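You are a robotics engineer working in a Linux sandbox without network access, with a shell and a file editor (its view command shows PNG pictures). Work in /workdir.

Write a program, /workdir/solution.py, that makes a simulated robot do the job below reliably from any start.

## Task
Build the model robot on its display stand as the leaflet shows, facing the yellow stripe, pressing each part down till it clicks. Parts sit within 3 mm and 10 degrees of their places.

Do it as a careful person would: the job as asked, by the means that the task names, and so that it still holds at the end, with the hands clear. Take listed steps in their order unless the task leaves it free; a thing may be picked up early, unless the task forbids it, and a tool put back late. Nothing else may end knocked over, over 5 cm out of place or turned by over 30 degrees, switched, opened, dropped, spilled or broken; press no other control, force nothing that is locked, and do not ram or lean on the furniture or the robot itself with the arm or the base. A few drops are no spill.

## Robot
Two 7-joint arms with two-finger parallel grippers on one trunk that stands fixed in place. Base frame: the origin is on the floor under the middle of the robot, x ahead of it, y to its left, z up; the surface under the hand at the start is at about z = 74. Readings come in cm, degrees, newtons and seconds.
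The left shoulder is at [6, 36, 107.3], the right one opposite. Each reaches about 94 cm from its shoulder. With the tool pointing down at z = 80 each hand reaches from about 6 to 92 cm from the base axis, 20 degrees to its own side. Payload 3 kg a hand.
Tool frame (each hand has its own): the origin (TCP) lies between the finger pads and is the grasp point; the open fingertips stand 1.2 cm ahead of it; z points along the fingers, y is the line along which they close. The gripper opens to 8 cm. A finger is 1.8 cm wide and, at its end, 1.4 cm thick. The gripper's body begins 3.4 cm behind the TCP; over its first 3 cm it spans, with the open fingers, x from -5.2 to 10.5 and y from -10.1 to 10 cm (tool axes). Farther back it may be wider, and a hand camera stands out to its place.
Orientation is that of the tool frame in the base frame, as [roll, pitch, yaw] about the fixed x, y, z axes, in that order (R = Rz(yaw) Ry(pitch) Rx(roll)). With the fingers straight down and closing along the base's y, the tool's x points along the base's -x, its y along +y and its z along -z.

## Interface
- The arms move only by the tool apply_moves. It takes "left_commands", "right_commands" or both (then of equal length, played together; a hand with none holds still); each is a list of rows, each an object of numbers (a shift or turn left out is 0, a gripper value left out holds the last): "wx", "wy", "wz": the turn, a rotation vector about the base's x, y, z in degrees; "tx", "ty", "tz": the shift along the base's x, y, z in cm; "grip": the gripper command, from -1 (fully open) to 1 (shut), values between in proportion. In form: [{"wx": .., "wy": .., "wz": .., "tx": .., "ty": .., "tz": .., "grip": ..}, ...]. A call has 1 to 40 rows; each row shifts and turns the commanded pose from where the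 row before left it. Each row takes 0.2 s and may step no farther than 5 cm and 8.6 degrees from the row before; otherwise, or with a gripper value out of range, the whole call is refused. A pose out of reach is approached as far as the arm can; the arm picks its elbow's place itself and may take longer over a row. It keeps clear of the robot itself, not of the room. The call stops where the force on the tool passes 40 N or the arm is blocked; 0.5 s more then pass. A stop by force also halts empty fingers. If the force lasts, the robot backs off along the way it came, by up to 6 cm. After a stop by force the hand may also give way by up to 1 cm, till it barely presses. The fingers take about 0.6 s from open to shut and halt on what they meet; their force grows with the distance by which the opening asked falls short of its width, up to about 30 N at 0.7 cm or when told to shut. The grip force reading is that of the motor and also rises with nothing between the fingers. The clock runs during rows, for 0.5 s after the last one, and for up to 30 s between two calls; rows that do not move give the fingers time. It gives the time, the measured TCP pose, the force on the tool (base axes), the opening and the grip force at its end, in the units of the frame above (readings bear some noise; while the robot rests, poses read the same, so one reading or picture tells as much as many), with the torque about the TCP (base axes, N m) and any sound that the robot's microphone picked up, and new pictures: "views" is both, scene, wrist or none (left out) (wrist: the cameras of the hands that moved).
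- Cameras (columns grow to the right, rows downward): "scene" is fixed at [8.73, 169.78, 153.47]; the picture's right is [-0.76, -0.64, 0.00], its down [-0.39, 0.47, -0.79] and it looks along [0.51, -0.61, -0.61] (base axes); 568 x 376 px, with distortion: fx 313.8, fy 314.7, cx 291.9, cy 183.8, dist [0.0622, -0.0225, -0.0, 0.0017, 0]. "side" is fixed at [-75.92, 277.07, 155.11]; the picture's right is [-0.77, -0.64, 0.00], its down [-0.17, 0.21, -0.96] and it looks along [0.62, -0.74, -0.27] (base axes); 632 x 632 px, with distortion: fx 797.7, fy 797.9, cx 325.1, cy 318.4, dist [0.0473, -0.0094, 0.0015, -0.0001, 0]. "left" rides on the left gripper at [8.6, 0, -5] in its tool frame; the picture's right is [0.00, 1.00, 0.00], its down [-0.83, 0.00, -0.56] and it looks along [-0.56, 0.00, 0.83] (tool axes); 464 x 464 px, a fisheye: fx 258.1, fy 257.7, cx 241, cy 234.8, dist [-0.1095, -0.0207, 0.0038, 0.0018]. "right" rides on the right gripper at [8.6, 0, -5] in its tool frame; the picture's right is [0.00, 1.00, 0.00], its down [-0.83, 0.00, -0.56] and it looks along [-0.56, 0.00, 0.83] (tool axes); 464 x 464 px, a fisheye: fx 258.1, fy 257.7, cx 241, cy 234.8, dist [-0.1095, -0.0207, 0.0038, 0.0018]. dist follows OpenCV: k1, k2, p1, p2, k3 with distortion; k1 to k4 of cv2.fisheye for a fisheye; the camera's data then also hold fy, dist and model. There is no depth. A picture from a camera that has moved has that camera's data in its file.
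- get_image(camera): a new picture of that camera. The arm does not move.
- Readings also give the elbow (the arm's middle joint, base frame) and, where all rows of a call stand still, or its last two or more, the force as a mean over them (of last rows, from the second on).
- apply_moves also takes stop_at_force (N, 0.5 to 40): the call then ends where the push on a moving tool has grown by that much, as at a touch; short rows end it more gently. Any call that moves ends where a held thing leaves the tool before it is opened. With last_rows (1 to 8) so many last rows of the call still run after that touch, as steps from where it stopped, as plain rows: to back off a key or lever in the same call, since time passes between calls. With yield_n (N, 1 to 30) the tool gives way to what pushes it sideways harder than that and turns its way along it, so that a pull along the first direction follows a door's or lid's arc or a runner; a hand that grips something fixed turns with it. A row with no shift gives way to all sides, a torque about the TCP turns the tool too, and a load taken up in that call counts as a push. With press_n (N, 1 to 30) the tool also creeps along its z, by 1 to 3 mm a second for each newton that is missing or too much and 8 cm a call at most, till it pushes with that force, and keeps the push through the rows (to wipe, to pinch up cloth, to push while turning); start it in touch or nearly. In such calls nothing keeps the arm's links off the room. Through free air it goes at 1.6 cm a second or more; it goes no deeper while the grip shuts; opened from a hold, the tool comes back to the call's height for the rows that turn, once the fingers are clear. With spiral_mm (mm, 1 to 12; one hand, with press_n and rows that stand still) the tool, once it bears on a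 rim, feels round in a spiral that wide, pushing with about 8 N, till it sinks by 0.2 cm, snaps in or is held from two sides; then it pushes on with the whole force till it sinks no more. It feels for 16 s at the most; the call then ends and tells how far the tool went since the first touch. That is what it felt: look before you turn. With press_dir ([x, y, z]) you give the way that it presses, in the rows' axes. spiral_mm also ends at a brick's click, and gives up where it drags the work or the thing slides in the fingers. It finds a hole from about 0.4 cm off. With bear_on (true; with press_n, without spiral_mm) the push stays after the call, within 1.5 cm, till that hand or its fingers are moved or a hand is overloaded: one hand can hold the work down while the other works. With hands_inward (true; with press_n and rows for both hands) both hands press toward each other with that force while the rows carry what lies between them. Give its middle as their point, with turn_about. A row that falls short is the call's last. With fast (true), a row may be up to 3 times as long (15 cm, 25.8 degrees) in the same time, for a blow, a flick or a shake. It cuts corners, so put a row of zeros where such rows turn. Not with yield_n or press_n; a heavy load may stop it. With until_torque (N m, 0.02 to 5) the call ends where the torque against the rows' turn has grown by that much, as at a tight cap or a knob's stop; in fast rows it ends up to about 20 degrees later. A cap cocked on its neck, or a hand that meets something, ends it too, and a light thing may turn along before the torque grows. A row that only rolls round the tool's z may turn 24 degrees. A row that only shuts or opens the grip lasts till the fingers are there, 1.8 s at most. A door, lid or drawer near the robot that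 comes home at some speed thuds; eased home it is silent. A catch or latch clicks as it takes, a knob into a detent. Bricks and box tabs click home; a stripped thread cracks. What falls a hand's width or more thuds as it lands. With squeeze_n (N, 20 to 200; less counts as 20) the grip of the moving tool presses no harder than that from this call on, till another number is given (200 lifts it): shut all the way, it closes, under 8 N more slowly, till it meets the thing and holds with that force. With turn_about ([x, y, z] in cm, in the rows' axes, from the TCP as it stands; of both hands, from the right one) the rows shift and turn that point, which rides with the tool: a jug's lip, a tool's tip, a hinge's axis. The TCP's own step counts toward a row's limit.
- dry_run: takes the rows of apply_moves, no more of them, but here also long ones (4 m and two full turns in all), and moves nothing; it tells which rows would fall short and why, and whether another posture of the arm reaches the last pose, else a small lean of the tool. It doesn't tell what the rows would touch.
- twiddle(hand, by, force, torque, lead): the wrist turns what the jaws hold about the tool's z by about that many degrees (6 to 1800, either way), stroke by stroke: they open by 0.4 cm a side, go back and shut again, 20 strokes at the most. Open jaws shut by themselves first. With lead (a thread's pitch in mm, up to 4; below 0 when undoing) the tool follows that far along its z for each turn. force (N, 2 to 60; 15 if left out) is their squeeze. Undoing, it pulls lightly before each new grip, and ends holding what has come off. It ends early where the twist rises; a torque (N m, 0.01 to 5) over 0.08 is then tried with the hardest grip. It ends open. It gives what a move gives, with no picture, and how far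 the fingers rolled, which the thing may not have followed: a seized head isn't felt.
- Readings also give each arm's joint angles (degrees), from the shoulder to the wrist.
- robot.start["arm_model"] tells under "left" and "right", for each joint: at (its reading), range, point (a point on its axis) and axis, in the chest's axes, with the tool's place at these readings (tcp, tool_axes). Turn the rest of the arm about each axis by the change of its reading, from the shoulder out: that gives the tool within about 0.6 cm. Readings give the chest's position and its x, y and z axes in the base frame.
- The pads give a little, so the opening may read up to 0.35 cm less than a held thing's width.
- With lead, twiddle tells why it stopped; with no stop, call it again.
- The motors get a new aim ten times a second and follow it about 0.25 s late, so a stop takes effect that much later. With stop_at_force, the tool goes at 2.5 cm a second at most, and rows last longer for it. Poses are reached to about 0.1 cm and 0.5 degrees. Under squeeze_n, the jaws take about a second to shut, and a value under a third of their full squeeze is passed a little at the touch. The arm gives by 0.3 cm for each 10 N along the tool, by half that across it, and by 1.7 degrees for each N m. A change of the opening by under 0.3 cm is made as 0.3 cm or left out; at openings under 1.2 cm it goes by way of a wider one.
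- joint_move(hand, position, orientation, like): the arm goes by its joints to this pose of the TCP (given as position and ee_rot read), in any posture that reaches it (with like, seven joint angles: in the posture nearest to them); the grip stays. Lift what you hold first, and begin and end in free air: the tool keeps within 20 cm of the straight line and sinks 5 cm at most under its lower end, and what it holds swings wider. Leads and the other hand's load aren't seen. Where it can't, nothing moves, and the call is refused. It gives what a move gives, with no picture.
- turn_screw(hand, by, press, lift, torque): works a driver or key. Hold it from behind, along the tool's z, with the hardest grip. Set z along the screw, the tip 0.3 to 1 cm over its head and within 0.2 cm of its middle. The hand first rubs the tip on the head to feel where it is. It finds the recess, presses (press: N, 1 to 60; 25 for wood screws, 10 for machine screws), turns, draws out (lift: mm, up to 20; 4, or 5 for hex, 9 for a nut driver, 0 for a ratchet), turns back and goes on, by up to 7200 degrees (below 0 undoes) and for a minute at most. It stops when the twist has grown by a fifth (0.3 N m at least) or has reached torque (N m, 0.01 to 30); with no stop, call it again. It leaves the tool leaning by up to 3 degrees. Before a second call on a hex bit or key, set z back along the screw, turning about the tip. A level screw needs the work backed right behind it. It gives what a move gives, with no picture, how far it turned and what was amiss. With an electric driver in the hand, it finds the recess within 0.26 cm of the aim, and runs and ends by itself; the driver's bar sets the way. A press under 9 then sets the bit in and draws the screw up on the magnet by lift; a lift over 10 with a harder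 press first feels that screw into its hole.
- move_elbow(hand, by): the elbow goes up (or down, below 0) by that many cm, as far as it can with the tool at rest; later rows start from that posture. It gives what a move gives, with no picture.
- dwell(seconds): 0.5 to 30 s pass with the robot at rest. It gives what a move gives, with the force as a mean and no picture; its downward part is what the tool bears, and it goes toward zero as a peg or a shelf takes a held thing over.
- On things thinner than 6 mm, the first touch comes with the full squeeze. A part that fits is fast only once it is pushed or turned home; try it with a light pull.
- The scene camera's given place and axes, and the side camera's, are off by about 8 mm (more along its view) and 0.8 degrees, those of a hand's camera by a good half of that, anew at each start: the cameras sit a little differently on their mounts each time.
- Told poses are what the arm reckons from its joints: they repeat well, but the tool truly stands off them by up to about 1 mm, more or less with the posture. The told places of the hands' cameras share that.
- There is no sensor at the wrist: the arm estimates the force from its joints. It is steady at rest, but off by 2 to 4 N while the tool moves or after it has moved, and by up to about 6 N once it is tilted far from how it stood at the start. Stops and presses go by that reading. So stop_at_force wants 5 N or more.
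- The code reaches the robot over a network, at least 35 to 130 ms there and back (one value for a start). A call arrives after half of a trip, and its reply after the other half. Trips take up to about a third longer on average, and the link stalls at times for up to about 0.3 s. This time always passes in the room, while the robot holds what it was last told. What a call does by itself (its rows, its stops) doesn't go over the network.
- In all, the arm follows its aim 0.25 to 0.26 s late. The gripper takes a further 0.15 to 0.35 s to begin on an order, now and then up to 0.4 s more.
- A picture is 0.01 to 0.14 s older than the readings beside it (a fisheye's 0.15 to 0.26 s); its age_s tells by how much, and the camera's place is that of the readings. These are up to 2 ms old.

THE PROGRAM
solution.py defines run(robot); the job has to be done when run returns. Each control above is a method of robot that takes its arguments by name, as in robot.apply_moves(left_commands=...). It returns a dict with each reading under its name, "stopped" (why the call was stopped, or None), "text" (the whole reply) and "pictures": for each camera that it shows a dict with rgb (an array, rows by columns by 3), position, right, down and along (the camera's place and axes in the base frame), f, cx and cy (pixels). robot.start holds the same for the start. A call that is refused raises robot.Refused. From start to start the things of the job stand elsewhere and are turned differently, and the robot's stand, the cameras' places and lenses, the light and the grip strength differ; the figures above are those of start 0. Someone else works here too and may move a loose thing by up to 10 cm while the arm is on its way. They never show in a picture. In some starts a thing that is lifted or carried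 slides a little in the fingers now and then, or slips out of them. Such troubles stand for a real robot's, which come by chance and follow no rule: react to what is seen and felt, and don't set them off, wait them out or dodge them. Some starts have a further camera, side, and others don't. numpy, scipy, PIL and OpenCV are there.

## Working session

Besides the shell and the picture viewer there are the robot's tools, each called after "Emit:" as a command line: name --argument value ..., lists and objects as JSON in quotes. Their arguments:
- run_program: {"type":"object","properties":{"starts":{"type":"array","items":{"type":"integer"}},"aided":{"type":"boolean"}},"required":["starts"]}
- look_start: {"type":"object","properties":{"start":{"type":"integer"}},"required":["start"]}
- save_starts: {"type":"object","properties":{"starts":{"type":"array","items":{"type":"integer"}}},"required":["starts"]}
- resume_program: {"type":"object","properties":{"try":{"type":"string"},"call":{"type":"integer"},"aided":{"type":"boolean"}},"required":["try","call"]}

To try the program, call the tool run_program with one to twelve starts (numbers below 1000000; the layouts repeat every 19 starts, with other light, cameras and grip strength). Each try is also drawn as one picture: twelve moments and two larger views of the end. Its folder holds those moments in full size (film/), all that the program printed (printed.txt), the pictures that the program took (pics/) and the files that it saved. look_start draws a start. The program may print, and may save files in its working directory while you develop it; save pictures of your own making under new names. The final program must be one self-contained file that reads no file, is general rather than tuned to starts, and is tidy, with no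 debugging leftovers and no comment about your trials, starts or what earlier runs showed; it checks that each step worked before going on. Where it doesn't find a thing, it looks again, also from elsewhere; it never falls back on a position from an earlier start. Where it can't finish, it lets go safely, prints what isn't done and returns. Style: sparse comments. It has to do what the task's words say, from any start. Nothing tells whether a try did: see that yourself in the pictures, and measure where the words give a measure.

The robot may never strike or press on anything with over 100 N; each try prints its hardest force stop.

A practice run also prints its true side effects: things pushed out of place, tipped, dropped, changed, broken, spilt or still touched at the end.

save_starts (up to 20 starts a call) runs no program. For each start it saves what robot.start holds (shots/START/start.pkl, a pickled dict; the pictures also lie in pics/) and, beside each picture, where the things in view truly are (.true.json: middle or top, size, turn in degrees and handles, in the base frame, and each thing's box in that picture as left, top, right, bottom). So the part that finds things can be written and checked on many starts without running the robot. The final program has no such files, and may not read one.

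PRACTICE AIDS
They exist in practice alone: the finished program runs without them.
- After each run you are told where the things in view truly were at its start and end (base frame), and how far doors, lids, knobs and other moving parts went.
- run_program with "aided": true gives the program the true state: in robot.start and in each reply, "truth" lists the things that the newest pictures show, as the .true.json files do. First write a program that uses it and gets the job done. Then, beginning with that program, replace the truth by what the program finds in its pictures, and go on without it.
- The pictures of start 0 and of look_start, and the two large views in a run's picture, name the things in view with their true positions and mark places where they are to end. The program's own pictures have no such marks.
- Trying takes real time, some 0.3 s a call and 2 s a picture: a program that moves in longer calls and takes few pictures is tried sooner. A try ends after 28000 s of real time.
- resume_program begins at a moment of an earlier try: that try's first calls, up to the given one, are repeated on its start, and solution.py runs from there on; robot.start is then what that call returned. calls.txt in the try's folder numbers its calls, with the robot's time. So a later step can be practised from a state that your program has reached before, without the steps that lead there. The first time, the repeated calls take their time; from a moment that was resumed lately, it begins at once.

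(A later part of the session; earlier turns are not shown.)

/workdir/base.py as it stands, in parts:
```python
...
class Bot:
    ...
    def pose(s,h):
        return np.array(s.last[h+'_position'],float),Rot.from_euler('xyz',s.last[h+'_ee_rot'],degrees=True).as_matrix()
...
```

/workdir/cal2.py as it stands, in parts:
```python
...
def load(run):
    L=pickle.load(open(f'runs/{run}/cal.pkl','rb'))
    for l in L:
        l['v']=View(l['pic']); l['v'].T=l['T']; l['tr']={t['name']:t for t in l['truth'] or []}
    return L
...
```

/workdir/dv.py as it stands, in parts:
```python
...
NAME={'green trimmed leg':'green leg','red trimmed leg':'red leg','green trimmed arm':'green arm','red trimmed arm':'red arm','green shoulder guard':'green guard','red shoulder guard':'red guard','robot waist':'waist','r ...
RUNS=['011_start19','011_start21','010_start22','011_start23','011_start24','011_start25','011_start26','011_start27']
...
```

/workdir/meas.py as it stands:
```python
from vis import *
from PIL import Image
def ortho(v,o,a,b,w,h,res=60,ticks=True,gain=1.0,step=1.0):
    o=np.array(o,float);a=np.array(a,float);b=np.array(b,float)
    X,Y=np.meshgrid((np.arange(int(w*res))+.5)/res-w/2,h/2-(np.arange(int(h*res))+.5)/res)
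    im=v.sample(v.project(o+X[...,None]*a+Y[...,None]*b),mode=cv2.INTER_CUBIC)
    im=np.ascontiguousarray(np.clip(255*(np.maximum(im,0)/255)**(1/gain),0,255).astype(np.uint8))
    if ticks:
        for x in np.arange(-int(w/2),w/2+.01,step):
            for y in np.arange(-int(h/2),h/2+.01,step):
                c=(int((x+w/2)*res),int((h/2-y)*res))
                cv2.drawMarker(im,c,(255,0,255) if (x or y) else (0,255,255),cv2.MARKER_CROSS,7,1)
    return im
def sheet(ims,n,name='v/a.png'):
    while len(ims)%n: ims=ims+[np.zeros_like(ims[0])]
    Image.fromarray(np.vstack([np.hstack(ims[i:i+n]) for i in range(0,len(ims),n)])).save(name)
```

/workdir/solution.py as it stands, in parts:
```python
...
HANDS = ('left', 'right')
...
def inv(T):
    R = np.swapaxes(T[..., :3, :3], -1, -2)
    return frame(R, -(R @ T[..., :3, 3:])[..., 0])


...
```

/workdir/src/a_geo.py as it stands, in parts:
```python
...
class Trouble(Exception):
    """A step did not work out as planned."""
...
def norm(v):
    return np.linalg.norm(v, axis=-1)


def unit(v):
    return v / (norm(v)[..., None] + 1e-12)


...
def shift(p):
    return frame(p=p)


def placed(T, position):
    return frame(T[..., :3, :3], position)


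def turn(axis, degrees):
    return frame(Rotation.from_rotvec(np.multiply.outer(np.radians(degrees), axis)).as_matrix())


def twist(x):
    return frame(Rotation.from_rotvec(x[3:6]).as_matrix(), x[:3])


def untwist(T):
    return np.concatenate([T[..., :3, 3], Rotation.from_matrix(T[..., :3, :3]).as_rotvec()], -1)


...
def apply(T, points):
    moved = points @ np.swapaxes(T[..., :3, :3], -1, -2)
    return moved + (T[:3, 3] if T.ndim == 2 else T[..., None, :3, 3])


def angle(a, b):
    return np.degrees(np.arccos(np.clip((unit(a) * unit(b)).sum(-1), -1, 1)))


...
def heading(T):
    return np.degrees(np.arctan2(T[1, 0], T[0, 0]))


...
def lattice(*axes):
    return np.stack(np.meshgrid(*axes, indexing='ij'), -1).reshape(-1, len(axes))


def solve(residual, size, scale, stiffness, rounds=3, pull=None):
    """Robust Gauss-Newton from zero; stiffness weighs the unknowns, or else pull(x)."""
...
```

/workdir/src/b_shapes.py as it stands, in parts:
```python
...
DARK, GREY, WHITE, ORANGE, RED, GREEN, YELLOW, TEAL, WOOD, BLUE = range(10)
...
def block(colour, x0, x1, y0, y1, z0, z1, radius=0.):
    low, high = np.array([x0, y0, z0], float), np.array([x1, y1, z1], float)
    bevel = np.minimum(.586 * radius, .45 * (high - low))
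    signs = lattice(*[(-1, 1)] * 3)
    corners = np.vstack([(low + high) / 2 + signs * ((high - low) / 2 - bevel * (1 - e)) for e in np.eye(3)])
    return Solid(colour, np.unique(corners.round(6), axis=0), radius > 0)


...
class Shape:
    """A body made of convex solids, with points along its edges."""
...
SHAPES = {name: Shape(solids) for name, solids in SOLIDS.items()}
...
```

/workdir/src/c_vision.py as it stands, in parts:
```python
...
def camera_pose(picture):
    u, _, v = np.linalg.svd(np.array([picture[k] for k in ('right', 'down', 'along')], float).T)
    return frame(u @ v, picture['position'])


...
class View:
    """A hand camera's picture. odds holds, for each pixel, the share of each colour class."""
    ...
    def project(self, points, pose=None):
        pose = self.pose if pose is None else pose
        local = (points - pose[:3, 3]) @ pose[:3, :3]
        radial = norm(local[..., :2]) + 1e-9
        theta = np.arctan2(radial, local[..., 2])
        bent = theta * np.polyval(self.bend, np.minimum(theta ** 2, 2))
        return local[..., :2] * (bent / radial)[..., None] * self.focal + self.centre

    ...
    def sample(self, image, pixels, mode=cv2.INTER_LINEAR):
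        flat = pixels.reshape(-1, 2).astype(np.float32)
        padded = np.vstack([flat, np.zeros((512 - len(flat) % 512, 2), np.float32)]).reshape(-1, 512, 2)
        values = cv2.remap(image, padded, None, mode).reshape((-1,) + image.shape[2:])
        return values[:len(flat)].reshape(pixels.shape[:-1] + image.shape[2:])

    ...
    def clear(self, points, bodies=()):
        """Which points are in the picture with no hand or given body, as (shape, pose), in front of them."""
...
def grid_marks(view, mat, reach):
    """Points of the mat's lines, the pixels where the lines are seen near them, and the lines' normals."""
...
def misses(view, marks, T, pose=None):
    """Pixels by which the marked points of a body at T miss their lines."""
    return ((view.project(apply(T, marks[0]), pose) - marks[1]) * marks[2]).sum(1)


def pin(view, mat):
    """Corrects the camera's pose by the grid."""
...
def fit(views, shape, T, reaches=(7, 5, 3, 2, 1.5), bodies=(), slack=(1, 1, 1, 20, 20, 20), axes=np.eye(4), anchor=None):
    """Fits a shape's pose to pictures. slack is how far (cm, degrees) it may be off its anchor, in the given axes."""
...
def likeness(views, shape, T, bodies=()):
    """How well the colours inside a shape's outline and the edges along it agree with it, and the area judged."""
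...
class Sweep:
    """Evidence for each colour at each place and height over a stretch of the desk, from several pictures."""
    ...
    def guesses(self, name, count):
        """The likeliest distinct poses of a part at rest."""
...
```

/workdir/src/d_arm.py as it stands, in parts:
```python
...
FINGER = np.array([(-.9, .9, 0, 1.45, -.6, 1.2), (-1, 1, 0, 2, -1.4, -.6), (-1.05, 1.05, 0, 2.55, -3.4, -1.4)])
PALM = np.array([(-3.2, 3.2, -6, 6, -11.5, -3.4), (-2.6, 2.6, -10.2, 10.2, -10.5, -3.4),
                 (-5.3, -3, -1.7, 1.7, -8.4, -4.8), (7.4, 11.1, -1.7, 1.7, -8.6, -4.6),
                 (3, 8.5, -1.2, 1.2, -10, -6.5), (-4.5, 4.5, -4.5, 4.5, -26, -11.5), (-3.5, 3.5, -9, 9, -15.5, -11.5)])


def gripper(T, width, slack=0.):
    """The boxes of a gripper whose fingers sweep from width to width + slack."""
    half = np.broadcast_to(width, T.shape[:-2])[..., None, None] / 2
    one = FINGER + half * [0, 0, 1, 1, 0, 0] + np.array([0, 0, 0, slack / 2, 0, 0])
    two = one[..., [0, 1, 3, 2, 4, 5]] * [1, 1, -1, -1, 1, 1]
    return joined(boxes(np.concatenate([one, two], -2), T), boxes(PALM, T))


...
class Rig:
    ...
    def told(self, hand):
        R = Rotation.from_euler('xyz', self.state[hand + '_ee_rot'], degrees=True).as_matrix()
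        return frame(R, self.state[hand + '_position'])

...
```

```bash
cd /workdir && cat >> src/c_vision.py <<'E'


def candidates(views, sweep, name, count, bodies=()):
    """Fitted poses of a part at rest, as (likeness, pose), the best first."""
    shape, found = SHAPES[name], []
    for T in sweep.guesses(name, count):
        middle = apply(T, shape.middle)
        seeing = [view for view in views if view.clear(middle[None])[0] and angle(view.eye - middle, Z) < 60]
        seeing = sorted(seeing, key=lambda view: norm(view.eye - middle))[:3]
        if seeing:
            coarse = 200 / norm(seeing[0].eye - middle)
            T = fit(seeing, shape, T, (coarse * .8, coarse * .6, coarse * .4, 3, 2, 1.5), bodies, (1, 1, .3, 8, 8, 20))
            found.append((likeness(seeing, shape, T, bodies), T))
    return sorted(found, key=lambda f: -f[0].score)


# ---------------------------------------------------------------- calibration

MAT_TOP, MAT_THICKNESS = 74.8, .8


def spot_stand(view, low, high):
    sweep = Sweep([view], low, high, lambda points: MAT_TOP, cell=.6)
    found = candidates([view], sweep, 'stand', 2)
    return found[0] if found and found[0][0].quality > .45 else None


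def calibrate_by_stand(views, stands):
    """The camera's place on its mount and the stand's pose, from the stand as each view sees it."""
    corners = SHAPES['stand'].corners
    seen = [view.project(apply(T, corners)) for view, T in zip(views, stands)]
    start = placed(turn(Z, heading(stands[0])), [*np.mean(stands, 0)[:2, 3], MAT_TOP + 1.4])

    def residual(x):
        points = apply(start @ twist(np.r_[x[6:9], 0, 0, x[9]]), corners)
        return np.concatenate([(view.project(points, view.told @ twist(x[:6])) - pixels).ravel()
                               for view, pixels in zip(views, seen)])

    x = solve(residual, 10, 4, np.array([5, 5, 2, 1e5, 1e5, 1e5, 0, 0, 100, 0]), 8)
    return twist(x[:6]), start @ twist(np.r_[x[6:9], 0, 0, x[9]])


def desk_map(views, places, colours):
    """The mean odds of some colours at places on the desk."""
    total = count = 1e-6
    for view in views:
        weight = view.clear(places) * unit(view.eye - places)[:, 2] ** 4
        total = total + weight * view.sample(view.odds[list(colours)].sum(0), view.project(places))
        count = count + weight
    return total / count * (count > .02)


def find_mat(views, stand):
    xs, ys = np.arange(-32, 28, .2), np.arange(-64, 64, .2)
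    places = lattice(xs, ys, [-1.4]) + stand[:3, 3]
    blue = ndimage.binary_opening((desk_map(views, places, [BLUE]) > .5).reshape(len(xs), -1), iterations=2)
    labels, count = ndimage.label(ndimage.binary_closing(blue, iterations=3))
    points = places[labels.ravel() == np.bincount(labels.ravel(), minlength=2)[1:].argmax() + 1]
    if len(points) < 10000:
        raise Trouble('the mat is not in view')
    centre, size, degrees = cv2.minAreaRect(np.float32(points[:, :2]))
    return placed(turn(Z, (degrees + 45) % 90 - 45), [*centre, stand[2, 3] - 1.4])


def calibrate_by_grid(views, fix, mat):
    """Refines the camera's place on its mount, and the mat's pose as this arm tells it."""
    for reach, stiffness in ((.7, 300), (.5, 30), (.3, 1), (.3, 1)):
        for view in views:
            view.pose = view.told @ fix
        marks = [grid_marks(view, mat, reach) for view in views]

        def residual(x):
            return np.concatenate([misses(view, m, mat @ twist(x[6:]), view.pose @ twist(x[:6]))
                                   for view, m in zip(views, marks)])

        x = solve(residual, 12, 1 + 3 * reach, np.array([1, 1, 1, 1e3, 1e3, 1e3, 0, 0, 10, 1e5, 1e5, 0]) * stiffness)
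        fix, mat = fix @ twist(x[:6]), mat @ twist(x[6:])
    return fix, mat
E
python3 - <<'E'
s=open('/workdir/src/d_arm.py').read()
s=s.replace('''def gripper(T, width''','''FINGER_SHAPE, PALM_SHAPE = (Shape([block(DARK, *bounds) for bounds in part], 20) for part in (FINGER, PALM))


def screens(T, width):
    """A gripper as shapes that hide things from a camera."""
    return [(PALM_SHAPE, T)] + [(FINGER_SHAPE, T @ turn(Z, side) @ shift(width / 2 * Y)) for side in (0, 180)]


def gripper(T, width''').replace("-11.5)])\n\n\nFINGER_SHAPE","-11.5)])\nFINGER_SHAPE")
open('/workdir/src/d_arm.py','w').write(s)
E
cat >> dv.py <<'E'
def mkview(l):
    mount=inv(l['told'])@camera_pose(l['pic'])
    return View(l['pic'],screens(inv(mount),l['width']))
def loadcal(run):
    L,mat=pickle.load(open(f'runs/{run}/cal3.pkl','rb'))
    for l in L:
        l['v']=mkview(l); l['v'].pose=l['T']; l['tr']={NAME.get(t['name'],t['name']):t for t in l['truth']}
    return L,mat
E
cat > d5.py <<'E'
from dv import *
def cal(run):
    L=pickle.load(open(f'runs/{run}/log.pkl','rb')); t0=time.time()
    for l in L: l['v']=mkview(l)
    tr={t['name']:t for l in L for t in l['truth']}
    f=[spot_stand(l['v'],(45,-30),(95,30)) for l in L if l['tag']=='start']
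    print(run,'start',[(round(x[0].quality,2),x[1][:3,3],round(heading(x[1]))) if x else None for x in f],tr['display stand']['centre'],round(time.time()-t0,1))
    S=max([x for x in f if x],key=lambda x:x[0].quality)[1]
    fix={}; st={}
    for h in HANDS:
        V=[l['v'] for l in L if l['hand']==h and l['tag']=='stand']
        f=[spot_stand(v,S[:2,3]-4,S[:2,3]+4) for v in V]
        fix[h],st[h]=calibrate_by_stand([v for v,x in zip(V,f) if x],[x[1] for x in f if x])
        print('  ',h,[round(x[0].quality,2) if x else None for x in f],untwist(fix[h])*[1,1,1,57.3,57.3,57.3],st[h][:3,3],round(heading(st[h]),2))
    for l in L: l['v'].pose=l['v'].told@fix[l['hand']]
    mat=find_mat([l['v'] for l in L if l['tag']=='survey'],st['left']); print('   mat',mat[:3,3],round(heading(mat),2))
    mats={}
    for h in HANDS:
        V=[l['v'] for l in L if l['hand']==h and l['tag'] in('stand','survey')]
        fix[h],mats[h]=calibrate_by_grid(V,fix[h],mat)
        print('  ',h,untwist(fix[h])*[1,1,1,57.3,57.3,57.3],untwist(mats[h])*[1,1,1,57.3,57.3,57.3])
    mat=shift(np.array(tr['display stand']['centre'])*[1,1,0]+[-3.5,0,74.8])
    err=[]
    for l in L:
        h=l['hand']; v=l['v']; v.pose=T0=mat@inv(mats[h])@v.told@fix[h]; pin(v,mat); l['T']=v.pose; del l['v']
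        D=v.pose@inv(T0); l['fix']=fix[h]
        if l['tag'] not in('start','extra'): err.append(np.r_[apply(D,l['told'][:3,3])-l['told'][:3,3],untwist(D)[3:]*57.3])
    print('   pin rms',np.sqrt(np.mean(np.square(err),0)),'max',np.abs(err).max(0),round(time.time()-t0,1))
    pickle.dump((L,mat),open(f'runs/{run}/cal3.pkl','wb'))
for r in sys.argv[1:] or RUNS: cal(r)
E
python3 d5.py
```

```text
011_start19 start [(np.float64(0.8), array([66.37, -1.34, 76.32]), -90), (np.float64(0.82), array([66.82, -0.36, 75.68]), -90)] [67.0, 0.0, 75.8] 3.3
   left [np.float64(1.01), np.float64(0.85), np.float64(0.97), np.float64(0.91)] [ 0.47  0.62  0.73 -0.02  0.32  0.14] [66.97  0.11 76.34] -89.54
   right [np.float64(1.01), np.float64(0.96), np.float64(0.92), np.float64(0.67)] [-0.22 -0.07 -0.3  -0.18  0.42  0.16] [66.93 -0.07 76.09] -89.95
   mat [63.27  0.01 74.94] 0.0
   left [ 0.33  0.54  0.87 -0.15  0.73  0.62] [63.45  0.07 74.85  0.05  0.14  0.1 ]
   right [-0.33 -0.07 -0.28 -0.14  0.7   0.41] [63.4  -0.08 74.7  -0.05  0.21 -0.13]
   pin rms [0.03 0.04 0.03 0.05 0.05 0.04] max [0.1  0.11 0.09 0.14 0.11 0.09] 7.6
011_start21 start [(np.float64(0.69), array([72.03, -0.36, 76.06]), -90), (np.float64(0.87), array([71.73,  0.03, 76.09]), -90)] [72.0, 0.0, 75.8] 2.8
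   left [np.float64(1.0), np.float64(0.75), np.float64(0.77), np.float64(0.87)] [ 0.22 -0.21  0.22 -0.25 -0.06  0.1 ] [71.96  0.01 76.13] -90.1
   right [np.float64(0.95), np.float64(0.9), np.float64(0.8), np.float64(0.88)] [-0.06  0.09  0.22 -0.29  0.24  0.14] [72.04  0.04 76.16] -90.04
   mat [68.46  0.11 74.73] 0.0
   left [ 0.24 -0.16  0.24 -0.16 -0.11 -0.07] [68.43 -0.03 74.77  0.06  0.17  0.04]
   right [-0.05  0.16  0.25 -0.12  0.17  0.16] [68.51  0.01 74.82  0.14  0.05 -0.03]
   pin rms [0.02 0.02 0.04 0.07 0.06 0.04] max [0.05 0.06 0.09 0.21 0.12 0.08] 7.1
010_start22 start [(np.float64(0.71), array([ 72.5 , -10.13,  76.21]), -90), (np.float64(0.74), array([72.35, -9.88, 75.98]), -90)] [72.0, -10.0, 75.8] 2.6
   left [np.float64(0.99), np.float64(1.06), np.float64(0.84), np.float64(0.9)] [-0.21 -0.29  0.02 -0.01  0.09  0.29] [72.01 -9.93 76.16] -90.13
   right [np.float64(1.0), np.float64(0.95), np.float64(0.89), np.float64(0.5)] [ 0.   -0.08 -0.38 -0.13  0.25  0.01] [72.04 -9.95 76.17] -89.8
   mat [68.51 -9.83 74.76] 0.0
   left [-0.29 -0.21  0.    0.17  0.33  0.17] [68.48 -9.95 74.83  0.11  0.04  0.08]
   right [ 0.15 -0.03 -0.33  0.08 -0.19  0.01] [68.51 -9.98 74.76  0.13 -0.1   0.05]
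   pin rms [0.02 0.02 0.06 0.05 0.04 0.04] max [0.06 0.04 0.17 0.11 0.09 0.1 ] 7.1
011_start23 start [None, (np.float64(0.91), array([72.27, -4.39, 76.13]), -90)] [72.0, -5.0, 75.8] 2.8
   left [np.float64(0.87), np.float64(0.86), np.float64(0.7), np.float64(0.79)] [ 0.12  0.24 -0.6   0.05 -0.31  0.16] [72.   -5.02 76.3 ] -89.9
   right [np.float64(0.98), np.float64(0.94), np.float64(0.91), np.float64(0.66)] [-0.35 -0.13  0.28 -0.1  -0.03  0.04] [72.01 -5.02 76.08] -90.24
   mat [68.4  -5.02 74.9 ] 0.0
   left [ 0.05  0.11 -0.57 -0.34 -0.11  0.3 ] [68.46 -5.06 74.89 -0.04  0.04 -0.03]
   right [-0.37 -0.06  0.24  0.05  0.05 -0.16] [68.48 -5.04 74.77  0.    0.07 -0.06]
   pin rms [0.02 0.02 0.02 0.06 0.05 0.08] max [0.06 0.05 0.04 0.13 0.13 0.5 ] 7.7
011_start24 start [(np.float64(0.65), array([76.59,  4.43, 76.25]), -90), (np.float64(0.81), array([77.4 ,  5.16, 76.09]), -89)] [77.0, 5.0, 75.8] 2.7
   left [np.float64(0.97), np.float64(0.87), np.float64(0.72), np.float64(0.94)] [ 0.12  0.31  0.69 -0.05 -0.05 -0.09] [76.98  4.97 76.16] -89.86
   right [np.float64(0.82), np.float64(0.71), np.float64(0.95), np.float64(0.82)] [-0.12 -0.39 -0.29  0.21 -0.01 -0.13] [76.99  4.99 76.1 ] -89.7
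   mat [73.48  4.87 74.76] 0.0
   left [-0.01  0.26  0.71 -0.16  0.33  0.23] [73.45  4.93 74.75 -0.02  0.05 -0.02]
   right [-0.17 -0.41 -0.25  0.14  0.09  0.37] [73.45  4.95 74.71 -0.03  0.09 -0.01]
   pin rms [0.02 0.03 0.02 0.08 0.05 0.09] max [0.06 0.06 0.06 0.19 0.18 0.42] 7.3
011_start25 start [(np.float64(0.82), array([ 56.77, -10.41,  76.  ]), -90), (np.float64(0.95), array([ 56.8 , -10.54,  76.03]), -90)] [57.0, -10.0, 75.8] 2.9
   left [np.float64(0.91), np.float64(0.92), None, np.float64(0.64)] [ 0.36  0.18 -0.21 -0.19  0.1  -0.05] [56.93 -9.95 76.25] -89.85
   right [np.float64(1.02), np.float64(0.95), np.float64(0.92), None] [ 0.2  -0.06  0.41 -0.11  0.46  0.12] [56.93 -9.97 76.02] -89.94
   mat [53.43 -9.95 74.85] 0.0
   left [ 0.37  0.16 -0.1  -0.16  0.07 -0.01] [53.42 -9.99 74.8   0.05  0.12  0.07]
   right [0.12 0.03 0.32 0.05 0.67 0.27] [ 53.4  -10.    74.8    0.09   0.13  -0.02]
   pin rms [0.03 0.02 0.04 0.04 0.05 0.03] max [0.06 0.04 0.1  0.1  0.1  0.08] 7.4
011_start26 start [(np.float64(0.92), array([56.61,  0.18, 75.93]), -90), (np.float64(0.93), array([56.44, -0.6 , 75.98]), -90)] [57.0, 0.0, 75.8] 2.7
   left [np.float64(1.02), np.float64(0.83), np.float64(0.89), np.float64(0.91)] [-0.05  0.21  0.26 -0.04 -0.34 -0.22] [56.97 -0.05 76.07] -90.27
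   right [np.float64(1.03), np.float64(0.88), np.float64(0.93), np.float64(0.64)] [ 0.46  0.5   0.45 -0.05  0.47  0.24] [56.99  0.04 76.21] -89.97
   mat [53.37  0.05 74.67] 0.0
   left [-0.09  0.19  0.28 -0.07 -0.17 -0.41] [53.45 -0.07 74.68  0.06  0.02 -0.05]
   right [0.43 0.51 0.5  0.05 0.55 0.29] [53.46  0.03 74.81  0.08  0.03 -0.  ]
   pin rms [0.02 0.03 0.03 0.06 0.05 0.04] max [0.05 0.07 0.07 0.14 0.14 0.09] 7.6
011_start27 start [(np.float64(1.0), array([ 57.09, -10.3 ,  75.98]), -90), (np.float64(0.93), array([56.77, -9.63, 75.94]), -90)] [57.0, -10.0, 75.8] 3.1
   left [np.float64(1.06), np.float64(0.87), np.float64(0.93), np.float64(0.92)] [ 0.28 -0.15 -0.23 -0.04 -0.1  -0.14] [56.93 -9.96 76.2 ] -89.92
   right [np.float64(1.05), np.float64(0.91), np.float64(0.93), None] [-0.24  0.04 -0.29 -0.31  0.03 -0.02] [ 56.96 -10.05  76.08] -90.07
   mat [53.36 -9.96 74.8 ] 0.18
   left [ 0.24 -0.22 -0.13 -0.17  0.04 -0.07] [ 53.41 -10.    74.75   0.04   0.18   0.06]
   right [-0.09  0.03 -0.34 -0.4  -0.43 -0.18] [ 53.42 -10.08  74.79   0.05   0.08  -0.07]
   pin rms [0.02 0.03 0.03 0.05 0.04 0.03] max [0.05 0.07 0.07 0.11 0.1  0.06] 7.8
```

```bash
cd /workdir && ls . src runs && wc -l src/*.py
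```

```text
.:
base.py
build.py
cal1.py
cal2.py
cam.py
d1.py
d2.py
d3.py
d4.py
d5.py
dev_survey.py
dims.py
dv.py
init9.py
meas.py
model.py
parts.py
pics
poses9.pkl
runs
shots
show.py
solution.py
src
start0
t_col.py
t_ik.py
tab.py
v
vis.py

runs:
002_start1
003_start0
004_start9
005_start9
006_start9
007_start9
008_start9
009_start9
010_start22
011_start19
011_start20
011_start21
011_start23
011_start24
011_start25
011_start26
011_start27

src:
a_geo.py
b_shapes.py
c_vision.py
d_arm.py
  113 src/a_geo.py
  159 src/b_shapes.py
  371 src/c_vision.py
  307 src/d_arm.py
  950 total
```

```bash
cd /workdir && cat src/a_geo.py src/b_shapes.py
```

```text
"""Builds the model robot on its display stand, part by part as the leaflet shows.

Lengths are in cm. Poses are 4 x 4 matrices. A part's frame has its origin in its socket,
x toward the model's green side, y toward its back and z up.
"""
import itertools
from collections import namedtuple
from functools import lru_cache

import cv2
import numpy as np
from scipy import ndimage
from scipy.spatial import ConvexHull
from scipy.spatial.transform import Rotation

X, Y, Z = np.eye(3)
HANDS = ('left', 'right')
SIDE = {'left': 1, 'right': -1}
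OTHER = {'left': 'right', 'right': 'left'}


class Trouble(Exception):
    """A step did not work out as planned."""


class NoWay(Trouble):
    """A move was not begun because no free way for it was found."""


# ---------------------------------------------------------------- geometry

def norm(v):
    return np.linalg.norm(v, axis=-1)


def unit(v):
    return v / (norm(v)[..., None] + 1e-12)


def frame(R=np.eye(3), p=np.zeros(3)):
    R, p = np.asarray(R, float), np.asarray(p, float)
    T = np.zeros(np.broadcast_shapes(R.shape[:-2], p.shape[:-1]) + (4, 4))
    T[..., :3, :3], T[..., :3, 3], T[..., 3, 3] = R, p, 1
    return T


def shift(p):
    return frame(p=p)


def placed(T, position):
    return frame(T[..., :3, :3], position)


def turn(axis, degrees):
    return frame(Rotation.from_rotvec(np.multiply.outer(np.radians(degrees), axis)).as_matrix())


def twist(x):
    return frame(Rotation.from_rotvec(x[3:6]).as_matrix(), x[:3])


def untwist(T):
    return np.concatenate([T[..., :3, 3], Rotation.from_matrix(T[..., :3, :3]).as_rotvec()], -1)


def inv(T):
    R = np.swapaxes(T[..., :3, :3], -1, -2)
    return frame(R, -(R @ T[..., :3, 3:])[..., 0])


def apply(T, points):
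    moved = points @ np.swapaxes(T[..., :3, :3], -1, -2)
    return moved + (T[:3, 3] if T.ndim == 2 else T[..., None, :3, 3])


def angle(a, b):
    return np.degrees(np.arccos(np.clip((unit(a) * unit(b)).sum(-1), -1, 1)))


def swing(a, b):
    """The least turn that takes direction a to direction b."""
    axis = np.cross(a, b)
    if norm(axis) < 1e-6:
        axis = np.cross(a, X if abs(a[0]) < .9 else Y)
    return turn(unit(axis), angle(a, b))


def heading(T):
    return np.degrees(np.arctan2(T[1, 0], T[0, 0]))


def apart(A, B, point=np.zeros(3)):
    """Distance at a point of the body, and angle, between two of its poses."""
    return norm(apply(A, point) - apply(B, point)), np.degrees(norm(untwist(inv(A) @ B)[3:]))


def lattice(*axes):
    return np.stack(np.meshgrid(*axes, indexing='ij'), -1).reshape(-1, len(axes))


def solve(residual, size, scale, stiffness, rounds=3, pull=None):
    """Robust Gauss-Newton from zero; stiffness weighs the unknowns, or else pull(x)."""
    pull = pull or (lambda x: x)
    x, steps = np.zeros(size), 1e-5 * np.eye(size)
    for _ in range(rounds):
        r, d = residual(x), pull(x)
        J = np.stack([residual(x + e) - r for e in steps], 1) * 1e5
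        K = np.stack([pull(x + e) - d for e in steps], 1) * 1e5
        weight = 1 / (1 + (r / scale) ** 2)
        x = x - np.linalg.solve((J.T * weight) @ J + (K.T * stiffness) @ K + 1e-6 * np.eye(size),
                                J.T @ (weight * r) + K.T @ (stiffness * d))
    return x
from a_geo import *


# ---------------------------------------------------------------- shapes

DARK, GREY, WHITE, ORANGE, RED, GREEN, YELLOW, TEAL, WOOD, BLUE = range(10)
Solid = namedtuple('Solid', 'colour corners rounded')


def block(colour, x0, x1, y0, y1, z0, z1, radius=0.):
    low, high = np.array([x0, y0, z0], float), np.array([x1, y1, z1], float)
    bevel = np.minimum(.586 * radius, .45 * (high - low))
    signs = lattice(*[(-1, 1)] * 3)
    corners = np.vstack([(low + high) / 2 + signs * ((high - low) / 2 - bevel * (1 - e)) for e in np.eye(3)])
    return Solid(colour, np.unique(corners.round(6), axis=0), radius > 0)


def rod(colour, u, v, *rings, axis=2):
    """A round solid through rings of (place along the axis, radius)."""
    a = np.arange(16) * np.pi / 8
    corners = np.vstack([np.c_[u + r * np.cos(a), v + r * np.sin(a), np.full(16, w)] for w, r in rings])
    return Solid(colour, np.roll(corners, (axis + 1) % 3, 1), True)


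def slab(colour, outline, w0, w1, axis=2):
    corners = np.array([(u, v, w) for u, v in outline for w in (w0, w1)], float)
    return Solid(colour, np.roll(corners, (axis + 1) % 3, 1), False)


def peg(x, y, z):
    return block(GREY, x - .35, x + .35, y - .35, y + .35, z, z + .7)


def red_twin(solids):
    return [Solid(RED if s.colour == GREEN else s.colour, s.corners * (-1, 1, 1), s.rounded) for s in solids]


class Shape:
    """A body made of convex solids, with points along its edges."""

    def __init__(self, solids, step=.2):
        self.solids, planes, edges = solids, [], []
        for index, solid in enumerate(solids):
            hull = ConvexHull(solid.corners)
            faces = hull.equations
            planes.append(faces[np.unique(faces.round(4) + 0., axis=0, return_index=True)[1]])
            for face, neighbours in enumerate(hull.neighbors):
                for k, other in enumerate(neighbours):
                    if other > face and faces[face, :3] @ faces[other, :3] < .999:
                        a, b = solid.corners[np.delete(hull.simplices[face], k)]
                        count = max(1, round(norm(b - a) / step))
                        rest = (*unit(b - a), *faces[face, :3], *faces[other, :3], norm(b - a) / count, index)
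                        edges += [(*(a + (b - a) * (i + .5) / count), *rest) for i in range(count)]
        self.points, self.along, self.face_a, self.face_b, rest = np.split(np.array(edges), (3, 6, 9, 12), 1)
        self.length, self.owner = rest[:, 0], rest[:, 1].astype(int)
        self.planes = planes
        self.colours = np.array([s.colour for s in solids])
        self.rounded = np.array([s.rounded for s in solids])
        self.bounds = np.array([np.c_[s.corners.min(0), s.corners.max(0)].ravel() for s in solids])
        self.corners = np.vstack([s.corners for s in solids])
        self.middle = (self.corners.min(0) + self.corners.max(0)) / 2
        self.radius = norm(self.corners - self.middle).max()

    def cast(self, origin, rays):
        """Where the rays first hit, in ray lengths (inf for a miss), which solid, and its normal there."""
        origin = np.broadcast_to(origin, rays.shape)
        depth, which, normal = np.full(len(rays), np.inf), np.zeros(len(rays), int), np.zeros((len(rays), 3))
        rays = np.where(np.abs(rays) < 1e-9, 1e-9, rays)
        for index, (planes, bounds) in enumerate(zip(self.planes, self.bounds)):
            a, b = (bounds[0::2] - origin) / rays, (bounds[1::2] - origin) / rays
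            i = np.flatnonzero(np.minimum(a, b).max(1) < np.minimum(np.maximum(a, b).min(1), depth))
            if len(i):
                slope = rays[i] @ planes[:, :3].T + 1e-12
                t = -(origin[i] @ planes[:, :3].T + planes[:, 3]) / slope
                entry, leave = np.where(slope < 0, t, -np.inf), np.where(slope < 0, np.inf, t).min(1)
                near = entry.max(1)
                hit = (near <= leave) & (near > 0) & (near < depth[i])
                depth[i[hit]], which[i[hit]], normal[i[hit]] = near[hit], index, planes[entry[hit].argmax(1), :3]
        return depth, which, normal

    def outline(self, eye):
        """Edge points seen from the eye: their indices, outward directions, and the colours in and out (-1: none)."""
        rays = self.points - eye
        a, b = (rays * self.face_a).sum(1) < 0, (rays * self.face_b).sum(1) < 0
        i = np.flatnonzero(a != b)
        rays = rays[i]
        out = unit(np.cross(self.along[i], rays))
        out *= np.sign((out * (self.face_a[i] + self.face_b[i])).sum(1) + 1e-9)[:, None]
        depth, which, _ = self.cast(eye, np.vstack([rays - .015 * out, rays + .01 * out, rays + .08 * out]))
        depth, which = depth.reshape(3, -1), which.reshape(3, -1)
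        seen = np.isfinite(depth[0]) & (which[0] == self.owner[i]) & (depth[1] > 1 - .06 / norm(rays))
        beyond = np.where(np.isfinite(depth[2]), self.colours[which[2]], -1)
        return i[seen], out[seen], self.colours[which[0]][seen], beyond[seen]


LEG = [block(DARK, -1.5, 1.5, -3.1, 1.7, 0, 1.2, .1), block(ORANGE, -1.3, 1.3, -1.4, 1.4, 1.2, 4.6, .3),
       block(WHITE, -1, 1, -1, 1, 4.6, 6.8, .25), peg(0, 0, 6.8), block(ORANGE, -1.1, 1.1, -3, -1.8, 1.2, 1.5, .1),
       block(GREEN, -.9, .9, -1.95, -1.4, 3.5, 5.2, .2), block(GREEN, 1.3, 1.7, -.8, .8, 2, 4, .15)]
ARM = [block(GREY, -.8, 3.2, -.9, .9, 0, 1.2, .1), peg(2.1, 0, 1.2), block(WHITE, 1.4, 2.9, -.8, .8, -2.8, 0, .15),
       block(ORANGE, 1.1, 3.2, -3.5, 1.1, -4.7, -2.8, .2), block(GREEN, 1.05, 3.25, -4.1, -3.5, -4.75, -2.75, .05),
       block(DARK, 1.3, 3, -5.7, -4.1, -4.5, -3, .1), peg(2.1, -4.9, -3)]
GUARD = [block(GREEN, -1.4, 1.4, -1.5, 1.5, 0, 1.55, .3), block(WHITE, -.9, .9, -1.1, 1.1, 1.55, 1.6)]
SOLIDS = {
    'stand': [slab(DARK, [(x * a, y * b) for x, y in ((7, 3.5), (4.5, 6)) for a in (-1, 1) for b in (-1, 1)], -1.4, 0),
              block(GREEN, 4, 5.2, -.8, .8, 0, .03), block(RED, -5.2, -4, -.8, .8, 0, .03),
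              block(YELLOW, -4, 4, -5.5, -4.3, 0, .03), peg(2.1, 0, 0), peg(-2.1, 0, 0)],
    'green leg': LEG, 'red leg': red_twin(LEG),
    'waist': [block(GREY, -3.2, 3.2, -1.5, 1.5, 0, 1.7, .12), peg(0, 0, 1.7),
              block(ORANGE, -.8, .8, -1.9, -1.5, .1, 1.6, .1), block(WHITE, 1.3, 2.9, -1.65, -1.5, .3, 1.4, .05),
              block(WHITE, -2.9, -1.3, -1.65, -1.5, .3, 1.4, .05)],
    'chest': [block(DARK, -1.8, 1.8, -1.3, 1.3, 0, 1, .1), block(ORANGE, -2.4, 2.4, -1.7, 1.7, 1, 4.4, .35),
              peg(0, 0, 4.4), block(GREEN, 2.4, 4.3, -.9, .9, 1.4, 2.4, .08), peg(3.5, 0, 2.4),
              block(RED, -4.3, -2.4, -.9, .9, 1.4, 2.4, .08), peg(-3.5, 0, 2.4),
              block(GREY, -.9, .9, 1.7, 3.5, 1, 1.8, .08), peg(0, 2.8, 1.8), block(TEAL, -1.2, 1.2, -1.8, -1.7, 2.2, 3.6)],
    'backpack': [block(GREY, -1.9, 1.9, -.95, .95, 0, 3.2, .15), block(YELLOW, -.8, .8, .95, 1, .6, 2.5),
                 rod(DARK, 1.1, 0, (3.2, .55), (4.6, .55)), rod(DARK, -1.1, 0, (3.2, .55), (4.6, .55))],
    'green arm': ARM, 'red arm': red_twin(ARM),
    'head': [block(WHITE, -1.4, 1.4, -1.35, 1.35, 0, 2.6, .25), rod(GREY, 0, 0, (2.6, .28), (3.2, .28)),
             rod(ORANGE, 0, 1.3, (1.4, .6), (1.5, .6), axis=0), rod(ORANGE, 0, 1.3, (-1.5, .6), (-1.4, .6), axis=0),
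             block(TEAL, -1.1, 1.1, -1.45, -1.35, 1.2, 2)],
    'beacon': [rod(DARK, 0, 0, (0, .8), (.7, .8)), rod(YELLOW, 0, 0, (.7, .8), (1.3, .8), (1.7, .6), (2, .25))],
    'green guard': GUARD, 'red guard': red_twin(GUARD),
    'shield': [block(GREY, -.7, .7, -1.2, .7, 0, 1.4, .08),
               slab(WHITE, [(3, -2), (3, 2), (-1.5, 2), (-3, 1), (-3, -1), (-1.5, -2)], -1.6, -1.2, axis=1)],
    'mallet': [block(DARK, -.7, .7, -.7, .7, 0, 1.4, .08), rod(GREY, 0, 0, (1.4, .35), (4, .35)),
               block(YELLOW, -.8, .8, -1.5, 1.5, 4, 5.6, .12)],
}
SHAPES = {name: Shape(solids) for name, solids in SOLIDS.items()}

# The leaflet's order, with each part's socket in the stand's frame.
SEATS = {'green leg': (2.1, 0, 0), 'red leg': (-2.1, 0, 0), 'waist': (0, 0, 6.8), 'chest': (0, 0, 8.5),
         'backpack': (0, 2.8, 10.3), 'green arm': (3.5, 0, 10.9), 'red arm': (-3.5, 0, 10.9), 'head': (0, 0, 12.9),
         'beacon': (0, 0, 15.5), 'green guard': (5.6, 0, 12.1), 'red guard': (-5.6, 0, 12.1),
         'shield': (5.6, -4.9, 7.9), 'mallet': (-5.6, -4.9, 7.9)}


def symmetries(name):
    period = {'beacon': 15, 'mallet': 180, 'green guard': 180, 'red guard': 180}.get(name, 360)
    return turn(Z, np.arange(0, 360, period))


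@lru_cache(None)
def rests(name):
    """The poses in which a part can lie on the plane z = 0, with its middle over the origin."""
    shape = SHAPES[name]
    volumes = [ConvexHull(solid.corners).volume for solid in shape.solids]
    centre = np.average([solid.corners.mean(0) for solid in shape.solids], 0, volumes)
    hull = ConvexHull(shape.corners)
    found = []
    for face in hull.equations[np.argsort(-(hull.equations @ np.r_[centre, 1]))]:
        foot = centre - (face @ np.r_[centre, 1]) * face[:3]
        touching = shape.corners[shape.corners @ face[:3] + face[3] > -.01]
        T = swing(face[:3], -Z)
        edges = ConvexHull(apply(T, touching)[:, :2]).equations
        steady = -(edges @ np.r_[apply(T, foot)[:2], 1]).max()
        twins = symmetries(name)[:, :3, :3] @ -face[:3]
        if steady > .1 and all(angle(twins, U[2, :3]).min() > 12 for U in found):
            found.append(shift([*-apply(T, shape.middle)[:2], -face[3]]) @ T)
    return found if name != 'stand' else [shift(1.4 * Z)]
```

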